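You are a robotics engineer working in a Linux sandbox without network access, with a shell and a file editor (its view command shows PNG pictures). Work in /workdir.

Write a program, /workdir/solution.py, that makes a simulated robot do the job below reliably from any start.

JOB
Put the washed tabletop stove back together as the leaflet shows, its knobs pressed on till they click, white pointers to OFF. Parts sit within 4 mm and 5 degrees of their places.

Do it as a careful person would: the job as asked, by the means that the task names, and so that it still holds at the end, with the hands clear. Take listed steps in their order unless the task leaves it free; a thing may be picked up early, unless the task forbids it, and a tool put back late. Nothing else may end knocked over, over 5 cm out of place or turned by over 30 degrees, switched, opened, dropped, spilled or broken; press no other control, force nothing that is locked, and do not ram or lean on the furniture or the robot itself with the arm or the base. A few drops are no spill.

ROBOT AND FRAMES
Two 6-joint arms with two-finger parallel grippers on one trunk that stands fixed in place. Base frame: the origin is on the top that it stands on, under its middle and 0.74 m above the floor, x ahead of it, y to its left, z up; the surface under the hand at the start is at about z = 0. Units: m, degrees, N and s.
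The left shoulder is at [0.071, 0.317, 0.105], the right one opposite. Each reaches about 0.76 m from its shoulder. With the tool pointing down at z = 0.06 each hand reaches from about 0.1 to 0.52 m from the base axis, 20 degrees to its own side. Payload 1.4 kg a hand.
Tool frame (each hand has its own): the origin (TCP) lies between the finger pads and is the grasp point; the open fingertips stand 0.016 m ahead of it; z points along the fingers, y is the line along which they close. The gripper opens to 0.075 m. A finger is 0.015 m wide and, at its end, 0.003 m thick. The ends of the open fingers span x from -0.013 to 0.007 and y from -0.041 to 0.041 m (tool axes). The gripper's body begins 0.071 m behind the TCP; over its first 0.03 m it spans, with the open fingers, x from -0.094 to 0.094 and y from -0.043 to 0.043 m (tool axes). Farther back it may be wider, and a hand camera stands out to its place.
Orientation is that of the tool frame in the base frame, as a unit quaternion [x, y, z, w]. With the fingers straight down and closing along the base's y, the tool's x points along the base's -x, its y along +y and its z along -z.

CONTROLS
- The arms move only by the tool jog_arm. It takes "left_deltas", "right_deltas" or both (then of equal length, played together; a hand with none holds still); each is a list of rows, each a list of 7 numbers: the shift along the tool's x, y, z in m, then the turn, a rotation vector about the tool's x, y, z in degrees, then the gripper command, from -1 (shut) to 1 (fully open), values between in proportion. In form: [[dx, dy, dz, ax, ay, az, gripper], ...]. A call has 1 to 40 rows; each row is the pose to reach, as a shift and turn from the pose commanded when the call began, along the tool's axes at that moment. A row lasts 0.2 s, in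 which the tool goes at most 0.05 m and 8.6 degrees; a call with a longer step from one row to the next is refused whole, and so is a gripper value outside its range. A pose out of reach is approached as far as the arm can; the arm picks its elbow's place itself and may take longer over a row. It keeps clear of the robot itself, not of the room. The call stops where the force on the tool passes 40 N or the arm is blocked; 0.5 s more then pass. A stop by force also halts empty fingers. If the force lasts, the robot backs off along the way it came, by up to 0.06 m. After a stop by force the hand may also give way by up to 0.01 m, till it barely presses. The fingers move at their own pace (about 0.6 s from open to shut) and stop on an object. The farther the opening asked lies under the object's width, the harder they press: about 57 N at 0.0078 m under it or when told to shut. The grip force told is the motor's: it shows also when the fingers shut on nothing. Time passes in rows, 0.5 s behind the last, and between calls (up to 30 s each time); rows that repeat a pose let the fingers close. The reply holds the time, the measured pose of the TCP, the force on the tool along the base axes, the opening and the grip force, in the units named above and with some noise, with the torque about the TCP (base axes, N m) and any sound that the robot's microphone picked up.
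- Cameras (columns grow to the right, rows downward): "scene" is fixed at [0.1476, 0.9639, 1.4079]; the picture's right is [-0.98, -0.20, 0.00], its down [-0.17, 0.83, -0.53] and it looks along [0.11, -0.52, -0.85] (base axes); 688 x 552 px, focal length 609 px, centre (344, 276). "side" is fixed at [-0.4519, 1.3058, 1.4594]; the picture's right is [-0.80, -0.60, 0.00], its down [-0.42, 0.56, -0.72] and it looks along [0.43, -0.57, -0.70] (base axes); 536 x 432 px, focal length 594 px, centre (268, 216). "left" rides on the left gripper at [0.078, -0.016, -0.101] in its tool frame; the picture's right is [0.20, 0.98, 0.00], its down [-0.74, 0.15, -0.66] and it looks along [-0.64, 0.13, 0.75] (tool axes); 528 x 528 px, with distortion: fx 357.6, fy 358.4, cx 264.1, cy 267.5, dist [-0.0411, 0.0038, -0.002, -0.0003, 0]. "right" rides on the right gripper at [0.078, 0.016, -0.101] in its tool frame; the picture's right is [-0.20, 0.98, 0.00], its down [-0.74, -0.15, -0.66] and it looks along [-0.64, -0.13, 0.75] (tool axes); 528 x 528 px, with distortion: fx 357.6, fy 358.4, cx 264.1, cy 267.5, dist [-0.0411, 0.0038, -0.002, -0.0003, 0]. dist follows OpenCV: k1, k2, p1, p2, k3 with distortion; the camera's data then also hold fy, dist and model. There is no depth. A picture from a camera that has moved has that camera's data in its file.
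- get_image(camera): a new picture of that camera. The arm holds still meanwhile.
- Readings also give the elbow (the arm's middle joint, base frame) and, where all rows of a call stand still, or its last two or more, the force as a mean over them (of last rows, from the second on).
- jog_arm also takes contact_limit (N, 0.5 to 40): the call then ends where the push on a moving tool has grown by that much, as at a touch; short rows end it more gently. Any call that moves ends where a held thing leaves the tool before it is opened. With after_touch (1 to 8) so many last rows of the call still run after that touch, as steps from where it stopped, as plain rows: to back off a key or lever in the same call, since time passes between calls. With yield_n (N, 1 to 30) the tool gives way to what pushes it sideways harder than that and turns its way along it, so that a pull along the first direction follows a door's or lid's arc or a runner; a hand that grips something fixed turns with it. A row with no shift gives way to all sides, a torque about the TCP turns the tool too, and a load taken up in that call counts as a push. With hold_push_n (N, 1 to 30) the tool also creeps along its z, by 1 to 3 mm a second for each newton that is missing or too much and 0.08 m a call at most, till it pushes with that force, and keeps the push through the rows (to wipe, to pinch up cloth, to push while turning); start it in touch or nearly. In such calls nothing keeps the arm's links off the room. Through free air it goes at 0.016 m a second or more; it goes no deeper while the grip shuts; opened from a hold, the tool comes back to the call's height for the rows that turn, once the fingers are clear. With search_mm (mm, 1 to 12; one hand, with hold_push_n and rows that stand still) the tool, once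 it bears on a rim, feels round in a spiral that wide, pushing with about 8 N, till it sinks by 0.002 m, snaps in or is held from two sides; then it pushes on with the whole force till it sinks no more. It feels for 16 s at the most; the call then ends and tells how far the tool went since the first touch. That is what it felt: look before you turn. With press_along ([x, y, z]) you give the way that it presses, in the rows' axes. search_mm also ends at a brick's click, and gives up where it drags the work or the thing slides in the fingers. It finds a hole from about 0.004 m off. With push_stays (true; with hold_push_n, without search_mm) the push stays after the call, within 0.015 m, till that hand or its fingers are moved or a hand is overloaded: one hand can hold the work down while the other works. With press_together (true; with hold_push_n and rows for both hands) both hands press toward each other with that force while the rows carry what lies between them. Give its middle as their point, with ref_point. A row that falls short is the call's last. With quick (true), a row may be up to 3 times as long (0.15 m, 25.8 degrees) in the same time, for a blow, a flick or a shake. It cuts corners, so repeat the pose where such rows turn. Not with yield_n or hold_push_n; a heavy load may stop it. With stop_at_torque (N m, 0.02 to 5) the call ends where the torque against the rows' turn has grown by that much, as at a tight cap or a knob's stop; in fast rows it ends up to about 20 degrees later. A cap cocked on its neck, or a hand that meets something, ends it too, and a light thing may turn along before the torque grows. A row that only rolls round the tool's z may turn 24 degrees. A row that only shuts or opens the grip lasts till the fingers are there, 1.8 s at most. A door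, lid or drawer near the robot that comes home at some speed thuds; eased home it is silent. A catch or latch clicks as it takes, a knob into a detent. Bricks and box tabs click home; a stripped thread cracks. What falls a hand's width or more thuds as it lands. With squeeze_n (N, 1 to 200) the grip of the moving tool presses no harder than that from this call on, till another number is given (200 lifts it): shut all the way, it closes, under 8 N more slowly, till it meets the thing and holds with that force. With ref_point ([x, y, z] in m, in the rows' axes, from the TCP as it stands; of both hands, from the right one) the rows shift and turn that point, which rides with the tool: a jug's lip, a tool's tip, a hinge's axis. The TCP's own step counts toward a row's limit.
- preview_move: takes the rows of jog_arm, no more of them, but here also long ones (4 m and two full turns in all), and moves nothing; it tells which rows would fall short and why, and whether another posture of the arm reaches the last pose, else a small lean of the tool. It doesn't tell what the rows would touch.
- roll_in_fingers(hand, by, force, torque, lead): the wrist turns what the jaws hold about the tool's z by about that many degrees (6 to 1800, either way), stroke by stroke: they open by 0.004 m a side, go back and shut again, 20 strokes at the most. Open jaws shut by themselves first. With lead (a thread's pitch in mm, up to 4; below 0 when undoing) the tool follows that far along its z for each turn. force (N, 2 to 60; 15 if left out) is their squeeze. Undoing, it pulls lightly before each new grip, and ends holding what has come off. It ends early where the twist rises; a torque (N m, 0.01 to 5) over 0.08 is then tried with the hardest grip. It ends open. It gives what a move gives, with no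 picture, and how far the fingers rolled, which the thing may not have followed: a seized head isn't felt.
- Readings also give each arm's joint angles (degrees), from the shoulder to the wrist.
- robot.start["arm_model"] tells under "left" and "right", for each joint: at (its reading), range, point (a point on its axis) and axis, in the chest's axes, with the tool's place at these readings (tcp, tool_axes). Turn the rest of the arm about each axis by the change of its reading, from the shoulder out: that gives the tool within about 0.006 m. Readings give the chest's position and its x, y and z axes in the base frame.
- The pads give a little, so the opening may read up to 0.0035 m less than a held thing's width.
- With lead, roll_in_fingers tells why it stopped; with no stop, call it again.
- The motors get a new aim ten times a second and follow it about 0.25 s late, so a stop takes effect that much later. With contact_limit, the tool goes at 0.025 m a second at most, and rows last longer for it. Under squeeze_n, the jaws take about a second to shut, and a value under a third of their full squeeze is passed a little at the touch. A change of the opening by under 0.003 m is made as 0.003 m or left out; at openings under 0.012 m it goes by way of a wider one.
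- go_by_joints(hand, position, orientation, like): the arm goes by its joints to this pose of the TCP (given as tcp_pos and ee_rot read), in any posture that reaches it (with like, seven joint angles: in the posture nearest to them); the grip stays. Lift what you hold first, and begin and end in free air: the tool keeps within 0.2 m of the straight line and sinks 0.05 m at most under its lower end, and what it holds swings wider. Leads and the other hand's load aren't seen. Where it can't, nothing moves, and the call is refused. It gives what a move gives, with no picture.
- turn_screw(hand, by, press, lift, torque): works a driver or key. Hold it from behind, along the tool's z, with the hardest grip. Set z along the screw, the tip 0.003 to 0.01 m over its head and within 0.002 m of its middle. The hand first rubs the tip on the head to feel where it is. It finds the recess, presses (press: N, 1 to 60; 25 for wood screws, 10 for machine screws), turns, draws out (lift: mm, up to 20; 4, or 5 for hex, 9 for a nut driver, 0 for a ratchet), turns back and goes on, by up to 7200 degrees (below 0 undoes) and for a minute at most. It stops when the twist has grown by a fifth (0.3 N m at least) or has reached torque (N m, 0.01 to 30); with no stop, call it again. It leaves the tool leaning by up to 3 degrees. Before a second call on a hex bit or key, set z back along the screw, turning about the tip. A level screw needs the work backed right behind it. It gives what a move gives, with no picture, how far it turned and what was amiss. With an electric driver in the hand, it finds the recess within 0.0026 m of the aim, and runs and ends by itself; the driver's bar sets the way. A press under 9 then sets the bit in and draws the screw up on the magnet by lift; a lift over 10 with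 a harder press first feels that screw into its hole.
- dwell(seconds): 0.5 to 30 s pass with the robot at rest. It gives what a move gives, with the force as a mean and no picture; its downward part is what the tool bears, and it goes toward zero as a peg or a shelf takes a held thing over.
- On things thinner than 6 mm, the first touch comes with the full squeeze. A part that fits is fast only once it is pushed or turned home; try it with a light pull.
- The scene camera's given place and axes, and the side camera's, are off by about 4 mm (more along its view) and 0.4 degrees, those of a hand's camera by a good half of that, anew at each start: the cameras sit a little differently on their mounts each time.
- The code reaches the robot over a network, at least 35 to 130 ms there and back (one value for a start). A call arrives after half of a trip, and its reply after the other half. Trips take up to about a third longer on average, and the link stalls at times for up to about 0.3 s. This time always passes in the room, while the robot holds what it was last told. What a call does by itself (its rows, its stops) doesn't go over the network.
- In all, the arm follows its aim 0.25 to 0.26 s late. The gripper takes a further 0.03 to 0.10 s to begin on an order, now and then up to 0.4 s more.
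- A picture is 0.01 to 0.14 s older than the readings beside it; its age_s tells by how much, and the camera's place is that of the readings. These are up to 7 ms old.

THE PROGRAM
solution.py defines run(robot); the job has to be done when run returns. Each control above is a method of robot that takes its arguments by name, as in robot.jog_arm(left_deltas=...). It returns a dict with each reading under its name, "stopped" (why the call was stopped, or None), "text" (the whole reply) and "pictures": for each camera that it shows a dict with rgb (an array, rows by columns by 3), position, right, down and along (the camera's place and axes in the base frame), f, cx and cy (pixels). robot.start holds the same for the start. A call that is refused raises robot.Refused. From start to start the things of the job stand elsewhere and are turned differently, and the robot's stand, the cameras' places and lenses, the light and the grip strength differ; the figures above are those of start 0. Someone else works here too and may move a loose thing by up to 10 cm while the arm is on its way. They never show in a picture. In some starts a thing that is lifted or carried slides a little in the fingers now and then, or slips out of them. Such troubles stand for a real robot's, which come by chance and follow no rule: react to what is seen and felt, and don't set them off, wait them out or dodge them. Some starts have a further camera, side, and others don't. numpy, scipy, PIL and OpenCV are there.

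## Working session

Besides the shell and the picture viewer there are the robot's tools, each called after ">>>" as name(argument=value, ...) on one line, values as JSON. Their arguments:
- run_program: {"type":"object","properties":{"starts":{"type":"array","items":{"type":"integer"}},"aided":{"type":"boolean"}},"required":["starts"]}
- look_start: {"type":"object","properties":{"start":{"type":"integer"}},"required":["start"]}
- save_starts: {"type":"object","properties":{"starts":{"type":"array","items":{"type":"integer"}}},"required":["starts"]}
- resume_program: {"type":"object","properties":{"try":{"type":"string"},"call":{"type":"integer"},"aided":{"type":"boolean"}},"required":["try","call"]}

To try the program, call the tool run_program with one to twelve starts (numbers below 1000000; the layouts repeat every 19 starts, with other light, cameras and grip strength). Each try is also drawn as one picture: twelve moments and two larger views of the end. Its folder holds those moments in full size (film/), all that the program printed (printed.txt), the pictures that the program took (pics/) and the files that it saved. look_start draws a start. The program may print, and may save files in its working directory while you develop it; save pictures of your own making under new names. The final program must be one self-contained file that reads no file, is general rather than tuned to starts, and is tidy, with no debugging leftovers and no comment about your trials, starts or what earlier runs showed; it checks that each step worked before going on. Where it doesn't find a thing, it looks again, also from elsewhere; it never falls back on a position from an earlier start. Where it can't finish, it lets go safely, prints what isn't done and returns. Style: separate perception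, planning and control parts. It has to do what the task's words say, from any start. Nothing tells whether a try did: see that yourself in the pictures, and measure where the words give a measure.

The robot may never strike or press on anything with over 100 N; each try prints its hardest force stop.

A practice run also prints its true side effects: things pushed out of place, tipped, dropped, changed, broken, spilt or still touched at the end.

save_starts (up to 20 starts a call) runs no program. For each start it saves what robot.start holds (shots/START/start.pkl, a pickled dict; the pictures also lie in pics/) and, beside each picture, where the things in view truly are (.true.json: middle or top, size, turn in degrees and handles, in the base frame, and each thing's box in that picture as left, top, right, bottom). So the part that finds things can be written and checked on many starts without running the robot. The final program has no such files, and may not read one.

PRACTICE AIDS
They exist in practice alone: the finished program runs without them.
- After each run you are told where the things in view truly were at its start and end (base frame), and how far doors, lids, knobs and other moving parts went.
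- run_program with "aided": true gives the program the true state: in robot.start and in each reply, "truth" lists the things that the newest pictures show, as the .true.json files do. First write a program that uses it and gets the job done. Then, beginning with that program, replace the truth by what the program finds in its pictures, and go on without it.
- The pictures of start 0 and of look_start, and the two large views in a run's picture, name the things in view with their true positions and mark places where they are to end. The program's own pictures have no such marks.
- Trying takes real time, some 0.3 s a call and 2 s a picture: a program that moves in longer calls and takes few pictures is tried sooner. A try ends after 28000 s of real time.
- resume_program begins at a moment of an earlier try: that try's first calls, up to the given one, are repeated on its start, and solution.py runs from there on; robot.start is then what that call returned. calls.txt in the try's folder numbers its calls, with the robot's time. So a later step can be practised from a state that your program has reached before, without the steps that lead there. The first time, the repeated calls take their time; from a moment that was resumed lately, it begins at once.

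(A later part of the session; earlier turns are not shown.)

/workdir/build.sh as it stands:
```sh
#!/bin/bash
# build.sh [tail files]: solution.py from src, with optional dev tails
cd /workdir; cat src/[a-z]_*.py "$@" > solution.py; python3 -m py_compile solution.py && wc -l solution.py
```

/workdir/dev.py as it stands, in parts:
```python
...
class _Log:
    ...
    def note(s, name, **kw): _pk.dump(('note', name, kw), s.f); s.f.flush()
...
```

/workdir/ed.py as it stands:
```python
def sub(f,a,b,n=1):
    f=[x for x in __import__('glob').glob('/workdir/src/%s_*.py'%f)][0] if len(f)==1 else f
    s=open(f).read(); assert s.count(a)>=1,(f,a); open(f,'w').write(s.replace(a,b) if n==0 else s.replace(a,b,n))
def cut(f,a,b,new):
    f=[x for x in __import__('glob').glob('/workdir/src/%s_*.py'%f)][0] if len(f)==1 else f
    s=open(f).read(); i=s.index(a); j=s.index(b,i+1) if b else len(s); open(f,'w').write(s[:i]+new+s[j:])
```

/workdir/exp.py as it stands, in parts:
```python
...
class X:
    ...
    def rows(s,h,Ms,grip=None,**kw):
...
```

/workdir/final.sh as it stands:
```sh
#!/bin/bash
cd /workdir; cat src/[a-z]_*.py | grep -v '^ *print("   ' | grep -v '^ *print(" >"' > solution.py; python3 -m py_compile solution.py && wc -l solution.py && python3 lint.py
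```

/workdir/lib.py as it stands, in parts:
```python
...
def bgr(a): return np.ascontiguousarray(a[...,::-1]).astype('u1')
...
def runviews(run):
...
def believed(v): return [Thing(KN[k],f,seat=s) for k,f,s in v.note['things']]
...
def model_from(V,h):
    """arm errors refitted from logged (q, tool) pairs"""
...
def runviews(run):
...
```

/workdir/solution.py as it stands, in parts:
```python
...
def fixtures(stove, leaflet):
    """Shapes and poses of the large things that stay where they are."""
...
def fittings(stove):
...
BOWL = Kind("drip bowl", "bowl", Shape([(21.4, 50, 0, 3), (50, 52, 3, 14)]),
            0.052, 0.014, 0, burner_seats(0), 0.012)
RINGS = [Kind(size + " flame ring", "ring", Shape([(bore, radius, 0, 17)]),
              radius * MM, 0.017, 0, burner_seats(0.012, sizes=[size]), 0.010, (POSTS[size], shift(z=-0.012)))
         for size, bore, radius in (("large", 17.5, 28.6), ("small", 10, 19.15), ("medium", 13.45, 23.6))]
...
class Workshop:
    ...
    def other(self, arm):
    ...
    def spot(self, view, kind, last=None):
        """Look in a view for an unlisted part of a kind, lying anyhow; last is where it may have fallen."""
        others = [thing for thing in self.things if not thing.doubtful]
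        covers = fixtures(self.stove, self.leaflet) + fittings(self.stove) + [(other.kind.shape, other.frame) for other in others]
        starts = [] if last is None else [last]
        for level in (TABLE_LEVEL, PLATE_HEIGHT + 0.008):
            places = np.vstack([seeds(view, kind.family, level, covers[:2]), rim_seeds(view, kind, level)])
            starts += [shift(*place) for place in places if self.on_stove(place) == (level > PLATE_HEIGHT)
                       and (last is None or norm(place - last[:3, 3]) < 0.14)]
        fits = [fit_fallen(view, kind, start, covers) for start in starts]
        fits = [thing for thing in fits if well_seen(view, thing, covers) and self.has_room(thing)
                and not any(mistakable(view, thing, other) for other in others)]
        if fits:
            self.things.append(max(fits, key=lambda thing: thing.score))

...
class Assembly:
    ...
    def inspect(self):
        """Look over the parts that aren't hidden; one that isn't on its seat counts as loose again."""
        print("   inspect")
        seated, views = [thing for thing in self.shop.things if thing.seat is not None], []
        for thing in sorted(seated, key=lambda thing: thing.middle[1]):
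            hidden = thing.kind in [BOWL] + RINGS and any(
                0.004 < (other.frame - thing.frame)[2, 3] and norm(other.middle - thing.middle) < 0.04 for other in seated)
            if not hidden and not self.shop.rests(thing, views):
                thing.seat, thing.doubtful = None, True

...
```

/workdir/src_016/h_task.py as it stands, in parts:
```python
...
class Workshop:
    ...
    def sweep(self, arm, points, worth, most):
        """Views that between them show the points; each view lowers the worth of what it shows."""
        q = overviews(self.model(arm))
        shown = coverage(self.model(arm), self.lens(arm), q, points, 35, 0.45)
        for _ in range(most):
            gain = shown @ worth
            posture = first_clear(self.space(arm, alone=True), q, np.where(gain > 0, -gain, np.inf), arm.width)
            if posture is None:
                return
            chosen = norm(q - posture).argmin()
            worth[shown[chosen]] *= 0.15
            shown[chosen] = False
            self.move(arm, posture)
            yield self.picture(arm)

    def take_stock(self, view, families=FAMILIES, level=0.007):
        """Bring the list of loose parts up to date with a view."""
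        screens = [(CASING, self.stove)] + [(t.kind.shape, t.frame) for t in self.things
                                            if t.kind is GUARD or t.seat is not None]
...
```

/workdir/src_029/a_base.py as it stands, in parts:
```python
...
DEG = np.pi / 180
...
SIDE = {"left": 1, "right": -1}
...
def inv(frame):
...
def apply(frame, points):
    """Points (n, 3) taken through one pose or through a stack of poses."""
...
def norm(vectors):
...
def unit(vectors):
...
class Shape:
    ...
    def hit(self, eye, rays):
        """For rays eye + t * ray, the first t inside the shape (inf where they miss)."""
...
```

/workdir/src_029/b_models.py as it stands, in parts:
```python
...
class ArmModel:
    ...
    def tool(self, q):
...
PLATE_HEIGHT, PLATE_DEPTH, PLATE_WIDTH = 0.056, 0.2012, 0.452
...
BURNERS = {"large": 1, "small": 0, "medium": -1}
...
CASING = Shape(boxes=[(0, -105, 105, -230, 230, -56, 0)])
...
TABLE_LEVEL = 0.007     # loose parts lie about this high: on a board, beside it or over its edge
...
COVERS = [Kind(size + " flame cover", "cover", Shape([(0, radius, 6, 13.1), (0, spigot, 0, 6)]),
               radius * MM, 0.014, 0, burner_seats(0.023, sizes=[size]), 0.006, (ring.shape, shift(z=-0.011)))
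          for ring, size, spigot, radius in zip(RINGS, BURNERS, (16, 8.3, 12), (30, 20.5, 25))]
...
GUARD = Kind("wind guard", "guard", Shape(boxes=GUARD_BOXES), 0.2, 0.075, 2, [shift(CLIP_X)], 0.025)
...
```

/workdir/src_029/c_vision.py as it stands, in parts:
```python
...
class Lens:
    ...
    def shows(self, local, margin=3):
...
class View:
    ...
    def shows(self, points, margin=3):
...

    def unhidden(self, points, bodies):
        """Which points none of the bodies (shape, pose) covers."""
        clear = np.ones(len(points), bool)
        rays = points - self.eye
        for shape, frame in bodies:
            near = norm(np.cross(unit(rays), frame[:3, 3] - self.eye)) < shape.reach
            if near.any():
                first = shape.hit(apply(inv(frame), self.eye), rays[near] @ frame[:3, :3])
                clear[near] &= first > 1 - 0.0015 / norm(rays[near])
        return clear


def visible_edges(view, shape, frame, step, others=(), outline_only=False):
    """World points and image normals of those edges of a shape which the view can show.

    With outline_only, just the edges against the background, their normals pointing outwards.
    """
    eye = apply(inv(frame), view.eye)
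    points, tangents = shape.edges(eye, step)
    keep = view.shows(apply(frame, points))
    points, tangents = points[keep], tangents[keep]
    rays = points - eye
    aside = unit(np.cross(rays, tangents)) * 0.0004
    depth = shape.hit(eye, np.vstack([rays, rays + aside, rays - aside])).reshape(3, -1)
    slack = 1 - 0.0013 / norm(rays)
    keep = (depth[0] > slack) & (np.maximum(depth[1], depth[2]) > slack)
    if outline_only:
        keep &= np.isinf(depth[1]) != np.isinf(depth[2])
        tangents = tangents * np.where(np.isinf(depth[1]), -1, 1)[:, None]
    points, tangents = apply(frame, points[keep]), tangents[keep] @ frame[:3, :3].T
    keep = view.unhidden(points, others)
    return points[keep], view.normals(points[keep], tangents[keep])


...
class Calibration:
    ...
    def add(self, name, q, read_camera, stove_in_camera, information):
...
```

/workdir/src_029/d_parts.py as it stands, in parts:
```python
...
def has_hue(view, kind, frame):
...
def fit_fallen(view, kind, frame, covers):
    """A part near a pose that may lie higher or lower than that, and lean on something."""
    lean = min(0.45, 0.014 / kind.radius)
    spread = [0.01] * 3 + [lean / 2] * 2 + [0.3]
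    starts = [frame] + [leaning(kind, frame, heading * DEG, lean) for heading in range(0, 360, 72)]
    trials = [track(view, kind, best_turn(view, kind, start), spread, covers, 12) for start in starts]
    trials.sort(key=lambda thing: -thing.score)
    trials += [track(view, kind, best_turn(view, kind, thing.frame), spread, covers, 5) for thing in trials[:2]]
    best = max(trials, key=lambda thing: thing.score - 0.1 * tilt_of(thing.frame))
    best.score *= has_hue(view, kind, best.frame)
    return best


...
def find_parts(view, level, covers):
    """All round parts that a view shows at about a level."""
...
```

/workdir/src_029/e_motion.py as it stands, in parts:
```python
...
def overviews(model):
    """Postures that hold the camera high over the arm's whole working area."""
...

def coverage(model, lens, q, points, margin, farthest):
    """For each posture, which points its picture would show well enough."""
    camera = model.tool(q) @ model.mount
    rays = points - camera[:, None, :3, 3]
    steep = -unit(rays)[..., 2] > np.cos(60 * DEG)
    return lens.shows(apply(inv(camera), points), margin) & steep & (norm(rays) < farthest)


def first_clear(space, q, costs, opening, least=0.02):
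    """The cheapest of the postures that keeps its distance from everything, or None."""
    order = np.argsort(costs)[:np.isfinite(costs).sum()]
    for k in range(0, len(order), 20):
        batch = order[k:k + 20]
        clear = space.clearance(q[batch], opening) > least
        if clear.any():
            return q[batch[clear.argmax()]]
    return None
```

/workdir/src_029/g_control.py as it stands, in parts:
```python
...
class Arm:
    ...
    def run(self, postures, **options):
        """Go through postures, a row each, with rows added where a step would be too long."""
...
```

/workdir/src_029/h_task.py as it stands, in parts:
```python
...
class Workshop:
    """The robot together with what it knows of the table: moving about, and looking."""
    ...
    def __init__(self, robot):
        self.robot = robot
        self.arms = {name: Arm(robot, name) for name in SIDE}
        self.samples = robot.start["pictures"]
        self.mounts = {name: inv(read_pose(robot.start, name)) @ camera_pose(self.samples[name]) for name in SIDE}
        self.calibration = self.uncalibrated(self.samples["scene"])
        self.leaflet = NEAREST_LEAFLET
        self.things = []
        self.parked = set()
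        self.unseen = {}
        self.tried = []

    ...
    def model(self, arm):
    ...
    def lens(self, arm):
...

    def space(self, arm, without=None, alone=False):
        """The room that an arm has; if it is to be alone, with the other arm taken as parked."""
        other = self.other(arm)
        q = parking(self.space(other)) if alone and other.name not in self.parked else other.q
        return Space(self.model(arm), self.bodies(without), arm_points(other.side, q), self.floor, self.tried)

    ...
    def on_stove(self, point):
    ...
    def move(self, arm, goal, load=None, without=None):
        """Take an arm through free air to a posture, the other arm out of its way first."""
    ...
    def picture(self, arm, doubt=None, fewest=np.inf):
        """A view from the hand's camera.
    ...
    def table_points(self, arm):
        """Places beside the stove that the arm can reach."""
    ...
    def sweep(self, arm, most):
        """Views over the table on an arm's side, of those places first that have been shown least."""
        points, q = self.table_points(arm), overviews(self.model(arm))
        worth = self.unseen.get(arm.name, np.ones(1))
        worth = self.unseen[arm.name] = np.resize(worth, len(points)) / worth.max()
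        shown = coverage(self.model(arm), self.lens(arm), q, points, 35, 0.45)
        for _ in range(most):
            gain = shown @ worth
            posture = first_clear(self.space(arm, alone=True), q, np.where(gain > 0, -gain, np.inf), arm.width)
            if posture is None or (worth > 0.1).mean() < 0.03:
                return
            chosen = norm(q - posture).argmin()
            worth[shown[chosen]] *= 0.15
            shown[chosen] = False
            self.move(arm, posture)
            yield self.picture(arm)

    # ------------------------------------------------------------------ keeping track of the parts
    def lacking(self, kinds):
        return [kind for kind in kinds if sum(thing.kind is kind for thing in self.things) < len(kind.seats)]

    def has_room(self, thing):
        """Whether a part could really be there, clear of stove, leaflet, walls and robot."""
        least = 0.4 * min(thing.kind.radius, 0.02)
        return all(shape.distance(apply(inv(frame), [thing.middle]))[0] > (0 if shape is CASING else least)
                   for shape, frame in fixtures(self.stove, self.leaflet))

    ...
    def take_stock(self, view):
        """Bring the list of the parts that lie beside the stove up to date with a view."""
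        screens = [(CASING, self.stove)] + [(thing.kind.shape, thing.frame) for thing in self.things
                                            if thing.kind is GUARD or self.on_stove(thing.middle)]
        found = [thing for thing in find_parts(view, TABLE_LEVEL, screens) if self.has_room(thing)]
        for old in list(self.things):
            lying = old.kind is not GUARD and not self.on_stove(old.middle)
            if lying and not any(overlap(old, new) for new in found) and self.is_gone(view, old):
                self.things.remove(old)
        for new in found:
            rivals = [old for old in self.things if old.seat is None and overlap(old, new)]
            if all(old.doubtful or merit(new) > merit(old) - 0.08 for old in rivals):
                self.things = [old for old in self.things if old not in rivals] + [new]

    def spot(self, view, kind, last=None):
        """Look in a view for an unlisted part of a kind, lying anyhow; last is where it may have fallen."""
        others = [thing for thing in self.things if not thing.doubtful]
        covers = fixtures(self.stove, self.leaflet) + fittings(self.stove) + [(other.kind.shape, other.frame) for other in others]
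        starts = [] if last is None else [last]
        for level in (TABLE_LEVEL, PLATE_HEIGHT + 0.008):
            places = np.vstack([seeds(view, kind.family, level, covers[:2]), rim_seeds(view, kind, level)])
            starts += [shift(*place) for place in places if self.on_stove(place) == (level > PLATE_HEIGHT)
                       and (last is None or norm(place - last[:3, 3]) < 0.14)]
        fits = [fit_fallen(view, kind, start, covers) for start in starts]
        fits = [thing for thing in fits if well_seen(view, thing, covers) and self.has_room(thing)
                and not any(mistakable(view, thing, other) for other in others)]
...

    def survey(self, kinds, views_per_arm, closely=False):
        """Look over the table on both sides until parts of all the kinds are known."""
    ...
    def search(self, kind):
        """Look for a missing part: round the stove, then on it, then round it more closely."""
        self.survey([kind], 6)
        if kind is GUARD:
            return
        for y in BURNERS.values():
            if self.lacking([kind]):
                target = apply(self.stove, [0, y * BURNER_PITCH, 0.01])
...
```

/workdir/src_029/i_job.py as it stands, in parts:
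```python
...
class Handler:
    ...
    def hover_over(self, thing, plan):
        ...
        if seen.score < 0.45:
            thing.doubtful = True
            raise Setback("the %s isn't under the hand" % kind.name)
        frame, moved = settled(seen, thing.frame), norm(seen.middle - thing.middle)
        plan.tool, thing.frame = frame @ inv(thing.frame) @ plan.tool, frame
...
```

```bash
cd /workdir; cat src/g_control.py; cat tail4.py only_pick.py
```

```text
# ======================================================================
# Control
# ======================================================================
class Setback(Exception):
    """A step didn't work; the caller may look again and repeat it."""


@contextlib.contextmanager
def going_on():
    """Tell of a setback, and go on behind the block."""
    try:
        yield
    except Setback as setback:
        print("Setback:", setback)


def read_pose(reply, name):
    return pose(Rotation.from_quat(reply[name + "_ee_rot"]).as_matrix(), reply[name + "_tcp_pos"])


def posture_of(reply, name):
    side = SIDE[name]
    j = np.array(reply[name + "_joint angles"]) * DEG
    rough = np.array([-side * j[0], j[1], j[3], j[4], -side * (j[5] - np.pi / 2), -side * j[6]])
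    fine = inverse(side, read_pose(reply, name))
    return fine if abs(fine - rough).max() < 0.4 * DEG else rough


class Arm:
    """One arm's readings and commands, in the joint angles that its motors read."""
    LAG = np.array([0.25, 0.55, 0.5, 0.55, 0.4, 0.35]) * DEG     # how far friction keeps a joint behind
    RUN_IN = 1.2 * DEG                                            # how far it must go to lag that steadily

    def __init__(self, robot, name):
        self.robot, self.name, self.side = robot, name, SIDE[name]
        self.clicked = False
        self.read(robot.start)
        self.aim = forward(self.side, self.q)
        self.aim_known = False
        self.opening = FULL_OPENING
        self.bias = np.zeros(6)
        self.command = self.q
        self.burden = None      # the guard's centre in the tool frame, while the arm bears it

    def read(self, reply):
        self.reply = reply
        self.q = posture_of(reply, self.name)
        self.width = reply[self.name + "_gripper_width"]
        self.clicked |= any(sound in str(reply.get("heard")) for sound in ("snap", "click"))

    def play(self, poses, openings=None, **options):
        """Send poses as rows of one call; returns why it was cut short, or None."""
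        openings = np.full(len(poses), self.opening) if openings is None else openings
        steps = to_vector(inv(self.aim) @ np.asarray(poses)) * ([1] * 3 + [1 / DEG] * 3)
        rows = np.c_[steps, 2 * openings / FULL_OPENING - 1]
        try:
            self.read(self.robot.jog_arm(**{self.name + "_deltas": rows.tolist()}, **options))
        except self.robot.Refused as refusal:
            raise Setback("a move was refused: %s" % refusal) from refusal
        self.aim = poses[-1]
        trouble = self.reply["stopped"] or ("out of reach" if "out of reach" in self.reply["text"] else None)
        if trouble or "hold_push_n" in options:
            self.aim, self.aim_known = forward(self.side, self.q), False
        return trouble

    def run(self, postures, **options):
        """Go through postures, a row each, with rows added where a step would be too long."""
        poses, self.command = [self.aim], postures[-1]
        if self.burden is not None:
            postures = postures - sag(self.side, postures, self.burden)
        for target in forward(self.side, np.clip(postures, JOINT_LOW, JOINT_HIGH)):
            origin, step = poses[-1], to_vector(inv(poses[-1]) @ target)
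            count = int(max(norm(step[:3]) / 0.046, norm(step[3:]) / (8 * DEG))) + 1
            poses += [origin @ from_vector(step * (k + 1) / count) for k in range(count)]
        for k in range(1, len(poses), 40):
            stopped = self.play(poses[k:k + 40], **options)
            if stopped:
                return stopped
        return None

    def travel(self, path, speed=1.0):
        """Follow a path of postures, starting and ending gently."""
        places = forward(self.side, path)
        steps = to_vector(inv(places[:-1]) @ places[1:])
        length = np.r_[0, np.cumsum(np.maximum.reduce([
            norm(steps[:, :3]) / 0.04, norm(steps[:, 3:]) / (7 * DEG),
            abs(np.diff(path, axis=0)).max(1) / (8 * DEG)]) + 1e-6)]
        count = int(length[-1] / speed) + 4
        pace = np.minimum(np.minimum(np.arange(1, count + 1), np.arange(count, 0, -1)), 4)
        marks = np.cumsum(pace) / pace.sum() * length[-1]
        rows = np.stack([np.interp(marks, length, column) for column in path.T], 1)
        self.must(self.run(np.vstack([rows, rows[-1:]])))

    def rehearse(self, path, gate, tolerance):
        """Rows that follow a path exactly from its row number gate on, in spite of friction and sag.

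        The arm runs up to the gate until it arrives within the tolerance, and ends at the first row.
        """
        way = np.where(path[-1] >= path[gate], 1, -1)
        fade = np.clip(1 - np.arange(len(path)) / (gate - 1), 0, 1)[:, None]
        lacking = np.maximum(self.RUN_IN - (path[gate - 1] - path[0]) * way, 0)
        rows = path + way * (self.LAG - lacking * fade)
        rows = np.vstack([rows[0] - 2 * way * self.LAG, rows])
        self.bias = np.zeros(6)
        for attempt in range(4):
            self.must(self.run(np.vstack([rows[:1], rows[:gate + 2], rows[gate + 1]]) + self.bias))
            miss = to_vector(inv(forward(self.side, path[gate])) @ forward(self.side, self.q))
            back = rows[gate::-2] + self.bias
            self.bias += (path[gate] - self.q) * (1 if attempt == 0 else 0.7)
            self.must(self.run(np.vstack([back, rows[0] + self.bias])))
            if norm(miss[:3]) + 0.03 * norm(miss[3:]) < tolerance:
                break
        return rows + self.bias

    def follow(self, path):
        """Go along a short path as far as the arm reaches, each joint led by its lag."""
        lead = np.sign(np.gradient(path, axis=0)) * self.LAG
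        trouble = self.run((path + lead + self.bias)[np.r_[:len(path), -1]])
        self.must(trouble != "out of reach" and trouble)

    def stroke(self, before, q, lead):
        """Go straight from one posture to the next, aiming ahead of it by a lead and by each joint's lag."""
        self.must(self.run(np.linspace(self.command, q + np.sign(q - before) * self.LAG + lead, 5)[1:]))

    def creep(self, path, free):
        """Go through postures one by one. The first free ones touch nothing, and teach how far the joints trail."""
        lead = self.command - self.q
        for k, (before, q) in enumerate(zip([self.q, *path], path)):
            self.stroke(before, q, lead)
            lead += 0.7 * (q - self.q) * (k < free)

    def press(self, down, force):
        """Push straight along a direction in the tool frame, then ease off."""
        self.play([self.aim] * 12, hold_push_n=force, press_along=list(down))
        print("   press", self.reply["stopped"], self.reply.get("heard"))
        self.rezero()

    def feel_round(self, down, reach):
        """Push gently along a direction in the tool frame, circling until the load sinks in; then ease off."""
        self.play([self.aim] * 6, hold_push_n=6, search_mm=reach / MM, press_along=list(down))
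        print("   feel", self.reply["stopped"], self.reply.get("heard"))
        self.rezero()

    def must(self, trouble):
        if trouble:
            raise Setback("the %s arm was held up: %s" % (self.name, trouble))

    def grip(self, opening):
        self.opening = float(np.clip(opening, 0, FULL_OPENING))
        if self.play([self.aim] * 4):
            self.play([self.aim] * 4)

    def shut(self, width):
        """Grip something of a width, in small steps so that the first finger there doesn't flick it away."""
        openings = np.repeat(np.arange(self.opening, max(width - 0.007, 0.012), -0.004), 2)
        self.play([self.aim] * len(openings), openings)
        self.grip(0)

    def open_wide(self):
        if self.opening < FULL_OPENING:
            self.grip(FULL_OPENING)

    def holds(self, width, slack=0.004):
        """Whether the shut fingers have something of about this width between them."""
        return self.opening == 0 and self.width > 0.0008 and abs(self.width - width) < slack

    def rezero(self):
        """Command the pose that the arm has. That ends a push, and makes the command known again after a stop."""
        here = forward(self.side, self.q)
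        try:
            self.read(self.robot.go_by_joints(
                hand=self.name, position=here[:3, 3].tolist(),
                orientation=Rotation.from_matrix(here[:3, :3]).as_quat().tolist(),
                like=list(self.reply[self.name + "_joint angles"])))
        except self.robot.Refused:
            return
        self.aim, self.aim_known = here, True
def run(robot):
    robot=_Log(robot); t0=_tm.process_time(); job=Assembly(robot); w=job.shop; np.set_printoptions(precision=1,suppress=True,linewidth=150)
    out=open('dev.txt','w'); real=print
    def pr(*a):
        real('%3d'%robot.n,*a,file=out,flush=True)
        if not str(a[0]).startswith(' '): real(robot.n,*a)
    globals()['print']=pr
    _instrument(robot,job)
    try:
        with going_on():
            job.prepare(); print(' lacking',[k.name for k in w.lacking(KINDS)],len(w.things))
            job.build(_STEPS)
        job.finish()
    except Exception: print(_tb.format_exc(limit=-3))
    print('cpu',round(_tm.process_time()-t0),'clock',robot.clock)
_STEPS=STEPS
_prep=Assembly.prepare
def _prepare(self):
    global _STEPS
    _prep(self); w=self.shop
    near=[t for t in w.things if t.kind is KNOB and norm((t.middle-arm_base(1))[:2])<0.15]
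    _STEPS=[[KNOB]] if near and w.stove[0,3]<0.29 else [RINGS]
Assembly.prepare=_prepare
```

```bash
cd /workdir; for d in runs/01[6-9]* runs/02*; do f=$d/dev.txt; [ -f $f ] || continue; awk -v r=$(basename $d) '/ > /{last=$0} /left the tool|has slipped/ && /Setback/{print r, "|", last, "|", $1}' $f; done; ls -d runs/01[6-9]* runs/02* | wc -l
```

```text
016_start58 |  75  > drip bowl 0 right final cost 3.3 lean 12 | 84
016_start70 | 127  > drip bowl 1 right final cost 3.6 lean 24 | 140
017_start71 |  79  > wind guard 0 right final cost 5.5 lean 30 | 87
019_start70 |  81  > wind guard 0 right final cost 8.4 lean 30 | 89
020_start136 | 639  > wind guard 0 right final cost 2.2 lean 8 | 645
025_start205 | 105  > small flame ring 0 left final cost 0.7 lean 0  | 114
026_start305 | 306  > small flame cover 0 right final cost 0.3 lean 8  | 315
026_start309 | 308  > large flame cover 0 right final cost 1.3 lean 16  | 315
026_start312 | 162  > drip bowl 2 right final cost 1.8 lean 0  | 185
026_start314 | 310  > large flame cover 0 right stop cost 5.3 lean 0  | 319
029_start389 | 436  > pot support 0 left final cost 1.6 lean 16  | 445
029_start404 | 101  > drip bowl 1 right final cost 2.2 lean 0  | 110
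100
```

```bash
cd /workdir; for r in 017_start71:87 019_start70:89 020_start136:645; do d=${r%:*}; n=${r#*:}; echo == $d; awk -v n=$n '$1>=n-9 && $1<=n+25' runs/$d/dev.txt | cut -c1-170 | head -24; tail -3 runs/$d/dev.txt | cut -c1-200; done; ls runs/020_start136/film
```

```text
== 017_start71
 79    under 0.76 [-1.7  0.  -5.   0.   0.7  0.1]
 79  > wind guard 0 right final cost 5.5 lean 30
 85    reach [-0.7 -0.1 -1.1]
 86    width 0.0076
 87   STOP 87 stopped in row 9 (right hand): the held thing left the tool; the commanded pose is now the measured one
 87 Setback: the right arm was held up: stopped in row 9 (right hand): the held thing left the tool; the commanded pose is now the measured one
 93 Setback: the right arm can't get a look at a place
 95 Setback: the right arm can't get a look at a place
 97 Setback: the right arm can't get a look at a place
 99 Setback: the right arm can't get a look at a place
101 Setback: the right arm can't get a look at a place
103 Setback: the right arm can't get a look at a place
105 Setback: the right arm can't get a look at a place
107 Setback: the right arm can't get a look at a place
109 Setback: the right arm can't get a look at a place
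111 Setback: the right arm can't get a look at a place
113 Setback: no wind guard could be put on
114 Not put on: drip bowl, drip bowl, drip bowl, large flame ring, small flame ring, medium flame ring, large flame cover, small flame cover, medium flame cover, pot support, pot support, pot support,
114 cpu 52 clock 253.4
== 019_start70
 81    under 0.64 [-2.   0.  -0.2  0.  -0.  -1. ]
 81  > wind guard 0 right final cost 8.4 lean 30
 87    reach [-0.6  0.6 -0.5]
 88    width 0.007
 89   STOP 89 stopped in row 9 (right hand): the held thing left the tool; the commanded pose is now the measured one
 89 Setback: the right arm was held up: stopped in row 9 (right hand): the held thing left the tool; the commanded pose is now the measured one
101    guard 0.48 [-0.  12.8  0.6 -0.   0.   1.2]
109    guard 0.55 [ 1.2  1.   1.   0.2 -0.  -0.1]
111    under 0.67 [-2.3 -0.  -0.4 -0.   0.  -0.7]
111  > wind guard 0 right final cost 9.4 lean 30
349 Setback: no wind guard could be put on
350 Not put on: drip bowl, drip bowl, drip bowl, large flame ring, small flame ring, medium flame ring, large flame cover, small flame cover, medium flame cover, pot support, pot support, pot support,
350 cpu 102 clock 771.4
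== 020_start136
637    guard 0.56 [-2.4  0.4 -0.6  0.1 -0.   0.6]
639    under 0.87 [-0.6 -0.  -0.1 -0.   0.  -0.4]
639  > wind guard 0 right final cost 2.2 lean 8
643    reach [ 1.   0.4 -0.1]
644    width 0.0067
645   STOP 645 stopped in row 9 (right hand): the held thing left the tool; the commanded pose is now the measured one
645 Setback: the right arm was held up: stopped in row 9 (right hand): the held thing left the tool; the commanded pose is now the measured one
657    guard 0.58 [-3.6 -1.3  0.8  0.3 -0.  -0.3]
665    guard 0.61 [ 0.5  0.3  0.2  0.1 -0.   0.2]
667    under 0.79 [-0.1  0.   0.   0.  -0.   0.1]
667  > wind guard 0 right final cost 3.6 lean 0
898    rests 0.67 [ 0.1 -0.  -0.6  0.1  0.3  0.1]
899 The stove is back together.
899 cpu 343 clock 2258.6
00_0s.png
01_59s.png
02_124s.png
03_211s.png
04_348s.png
05_540s.png
06_746s.png
07_971s.png
08_1204s.png
09_1489s.png
10_1848s.png
11_2259s.png
```

```bash
cd /workdir; export OMP_NUM_THREADS=1; cat > t.py <<'E'
from lib import *
ims=[cv2.imread(f) for f in sorted(glob.glob('runs/017_start71/film/*'))[-1:]]
L,V=runviews('017_start71')
for v in V[-3:]:
    ims.append(bgr(v.rgb)); print(v.n,v.tag,[ (t['name'],t['centre'],t['tilt'],t['yaw']) for t in (v.truth or []) if 'guard' in t['name']])
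ims=[cv2.resize(i,(int(i.shape[1]*450/i.shape[0]),450)) for i in ims]
cv2.imwrite('v/a.png',np.hstack(ims))
E
python3 t.py; ls runs/017_start71
```

```text
109 look_at [('wind guard', [0.333, -0.289, 0.048], 2, 1.0)]
111 look_at [('wind guard', [0.333, -0.289, 0.048], 2, 1.0)]
113 look_at [('wind guard', [0.333, -0.289, 0.048], 2, 1.0)]
calls.txt
dev.txt
film
film.png
log.pk
pics
printed.txt
solution.py
```

View /workdir/v/a.png

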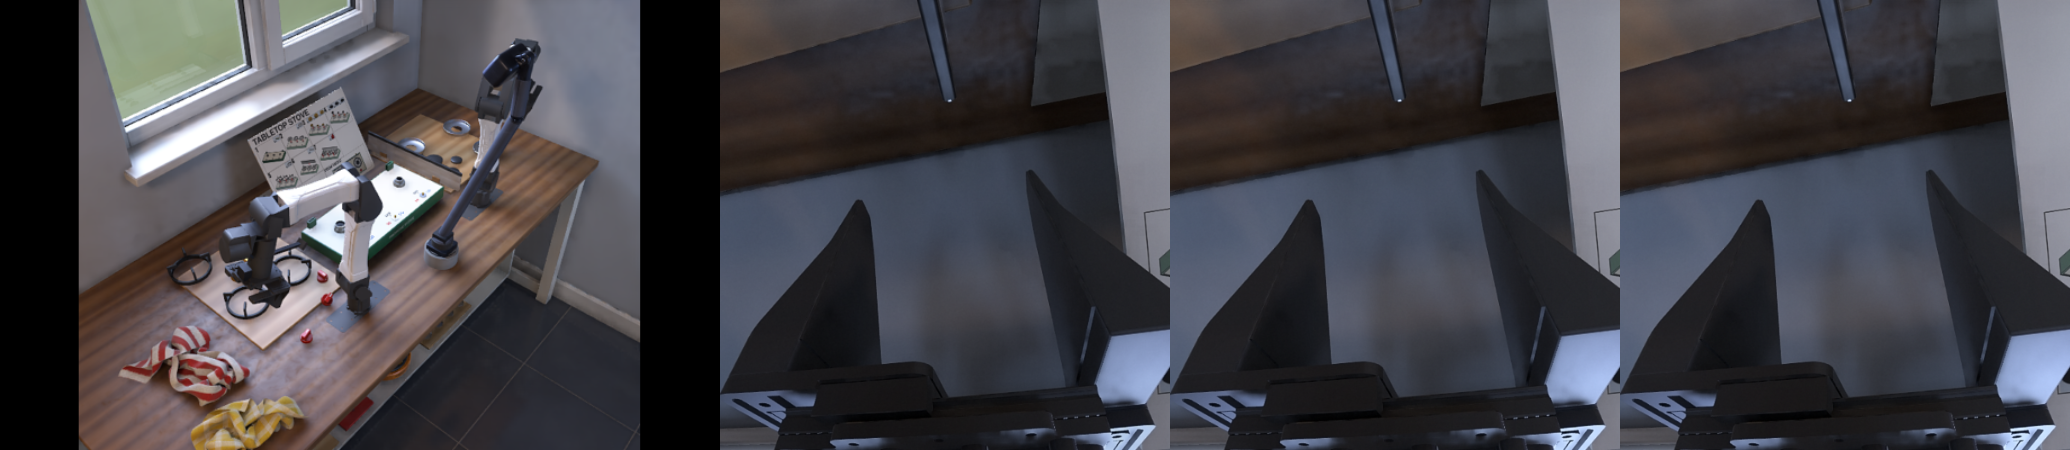

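```bash
cd /workdir; export OMP_NUM_THREADS=1; cat > e1.py <<'E'
from ed import *
cut('c','''
    def unhidden(self, points, bodies):''','''

def visible_edges''','''

def unhidden(eye, points, bodies):
    """Which points none of the bodies (shape, pose) covers, as seen from eye."""
    clear = np.ones(len(points), bool)
    rays = points - eye
    for shape, frame in bodies:
        near = norm(np.cross(unit(rays), frame[:3, 3] - eye)) < shape.reach
        if near.any():
            first = shape.hit(apply(inv(frame), eye), rays[near] @ frame[:3, :3])
            clear[near] &= first > 1 - 0.0015 / norm(rays[near])
    return clear
''')
sub('c','view.unhidden(','unhidden(view.eye, ',0)
sub('d','view.unhidden(','unhidden(view.eye, ',0)
cut('e','def coverage','''

def first_clear''','''def coverage(model, lens, q, points, margin, farthest, screens=()):
    """For each posture, which points its picture would show well enough, past the bodies that screen them."""
    camera = model.tool(q) @ model.mount
    rays = points - camera[:, None, :3, 3]
    steep = -unit(rays)[..., 2] > np.cos(60 * DEG)
    shown = lens.shows(apply(inv(camera), points), margin) & steep & (norm(rays) < farthest)
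    for eye, row in zip(camera[:, :3, 3], shown) if screens else ():
        row[row] = unhidden(eye, points[row], screens)
    return shown
''')
sub('h','''        self.unseen = {}
''','''        self.swept = {name: np.zeros((0, 6)) for name in SIDE}     # postures from which the table has been viewed
        self.handled = set()                                       # kinds that a hand has held
''')
sub('h','''    def space(self, arm, without=None''','''    def screens(self):
        """The bodies that may hide parts on the table."""
        return [(CASING, self.stove)] + [(thing.kind.shape, thing.frame) for thing in self.things
                                         if thing.kind is GUARD or self.on_stove(thing.middle)]

    def space(self, arm, without=None''')
cut('h','''        points, q = self.table_points(arm), overviews''','''
    # ------------------------------------------------------------------ keeping''','''        q = overviews(self.model(arm))
        shown = coverage(self.model(arm), self.lens(arm), np.vstack([q, self.swept[arm.name]]),
                         self.table_points(arm), 35, 0.45, self.screens())
        shown, worth = shown[:len(q)], 0.15 ** shown[len(q):].sum(0)
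        for _ in range(most):
            gain = shown @ worth
            posture = first_clear(self.space(arm, alone=True), q, np.where(gain > 0, -gain, np.inf), arm.width)
            if posture is None:
                return
            chosen = norm(q - posture).argmin()
            worth[shown[chosen]] *= 0.15
            shown[chosen] = False
            self.swept[arm.name] = np.vstack([self.swept[arm.name], posture])
            self.move(arm, posture)
            yield self.picture(arm)
''')
cut('h','''        screens = [(CASING, self.stove)] + [(thing''','''        for old in list''','''        found = [thing for thing in find_parts(view, TABLE_LEVEL, self.screens()) if self.has_room(thing)]
''')
sub('h','''        """Look for a missing part: round the stove, then on it, then round it more closely."""
        self.survey([kind], 6)
        if kind is GUARD:
            return
        for y in BURNERS.values():
            if self.lacking([kind]):''','''        """Look for a missing part: round the stove, on it if it may have fallen there, then round it more closely."""
        self.survey([kind], 6)
        if kind is GUARD:
            return
        for y in BURNERS.values():
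            if self.lacking([kind]) and kind in self.handled:''')
sub('h','''        for level in (TABLE_LEVEL, PLATE_HEIGHT + 0.008):''','''        for level in [TABLE_LEVEL] + [PLATE_HEIGHT + 0.008] * (kind in self.handled):''')
sub('i','''        thing.doubtful = True
        trouble = arm.run(np.vstack([rows, rows[-1]]))''','''        thing.doubtful = True
        shop.handled.add(kind)
        trouble = arm.run(np.vstack([rows, rows[-1]]))''')
sub('d','''    best.score *= has_hue(view, kind, best.frame)
    return best''','''    best.score *= has_hue(view, kind, best.frame) * (0.9 if kind in COVERS else 1)    # a bowl's rim passes for a cover's
    return best''')
E
python3 e1.py; cat > t.py <<'E'
from lib import *
L,V=runviews('029_start404')
v=[v for v in V if v.n==353][0]
w=Workshop.__new__(Workshop); w.things=believed(v); st=v.note['stove']; Workshop.stove=property(lambda s:st)
class A: side=-1
m=model_from(V,'right'); q=overviews(m); pts=w.table_points(A); t0=time.time()
old=np.array([x.q for x in V if x.tag=='sweep' and x.arm=='right' and x.n<340])
sh=coverage(m,v.lens,np.vstack([q,old]),pts,35,0.45,w.screens()); print(len(q),len(old),len(pts),time.time()-t0)
cov=np.array([[0.387,-0.5,0.017]])
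shown,worth=sh[:len(q)],0.15**sh[len(q):].sum(0)
for k in range(6):
    c=(shown@worth).argmax(); worth[shown[c]]*=0.15; shown[c]=False
    print(coverage(m,v.lens,q[c:c+1],cov,35,0.45,w.screens()),(worth>0.5).sum(),(worth>0.1).sum())
E
python3 t.py; ./final.sh; sed -n 76,100p src/c_vision.py
```

```text
2006 8 293 0.858332633972168
[[ True]] 23 117
[[False]] 10 100
[[False]] 4 78
[[False]] 3 51
[[ True]] 1 43
[[False]] 0 25
2788 solution.py
long 1110 121
long 2223 130
long 2653 123
        depthwise = -(sideways * local[:, :2]).sum(1) / local[:, 2]
        return np.c_[sideways, depthwise] / local[:, 2:] @ self.frame[:3, :3].T

    def normals(self, points, tangents):
        along = unit(self.project(points + 1e-4 * tangents) - self.project(points))
        return np.c_[along[:, 1], -along[:, 0]]


def unhidden(eye, points, bodies):
    """Which points none of the bodies (shape, pose) covers, as seen from eye."""
    clear = np.ones(len(points), bool)
    rays = points - eye
    for shape, frame in bodies:
        near = norm(np.cross(unit(rays), frame[:3, 3] - eye)) < shape.reach
        if near.any():
            first = shape.hit(apply(inv(frame), eye), rays[near] @ frame[:3, :3])
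            clear[near] &= first > 1 - 0.0015 / norm(rays[near])
    return clear


def visible_edges(view, shape, frame, step, others=(), outline_only=False):
    """World points and image normals of those edges of a shape which the view can show.

    With outline_only, just the edges against the background, their normals pointing outwards.
    """
```

```bash
cd /workdir; export OMP_NUM_THREADS=1; sed -n '1110p;2223p;2653p' solution.py; cat > e1.py <<'E'
from ed import *
sub('d','''    best.score *= has_hue(view, kind, best.frame) * (0.9 if kind in COVERS else 1)    # a bowl's rim passes for a cover's
''','''    caution = 0.9 if kind in COVERS else 1      # a bowl's rim is much like a cover's
    best.score *= caution * has_hue(view, kind, best.frame)
''')
sub('h','''        covers = fixtures(self.stove, self.leaflet) + fittings(self.stove) + [(other.kind.shape, other.frame) for other in others]
''','''        covers = fixtures(self.stove, self.leaflet) + fittings(self.stove)
        covers += [(other.kind.shape, other.frame) for other in others]
''')
sub('i','''            hidden = thing.kind in [BOWL] + RINGS and any(
                0.004 < (other.frame - thing.frame)[2, 3] and norm(other.middle - thing.middle) < 0.04 for other in seated)
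''','''            burner = [other for other in seated if norm(other.middle - thing.middle) < 0.04]
            hidden = thing.kind in [BOWL] + RINGS and any(0.004 < (other.frame - thing.frame)[2, 3] for other in burner)
''')
E
python3 e1.py; ./final.sh; ./build.sh dev.py tail4.py; rm -rf src_030; cp -r src src_030
```

```text
    best.score *= has_hue(view, kind, best.frame) * (0.9 if kind in COVERS else 1)    # a bowl's rim passes for a cover's
        covers = fixtures(self.stove, self.leaflet) + fittings(self.stove) + [(other.kind.shape, other.frame) for other in others]
                0.004 < (other.frame - thing.frame)[2, 3] and norm(other.middle - thing.middle) < 0.04 for other in seated)
2790 solution.py
2857 solution.py
```

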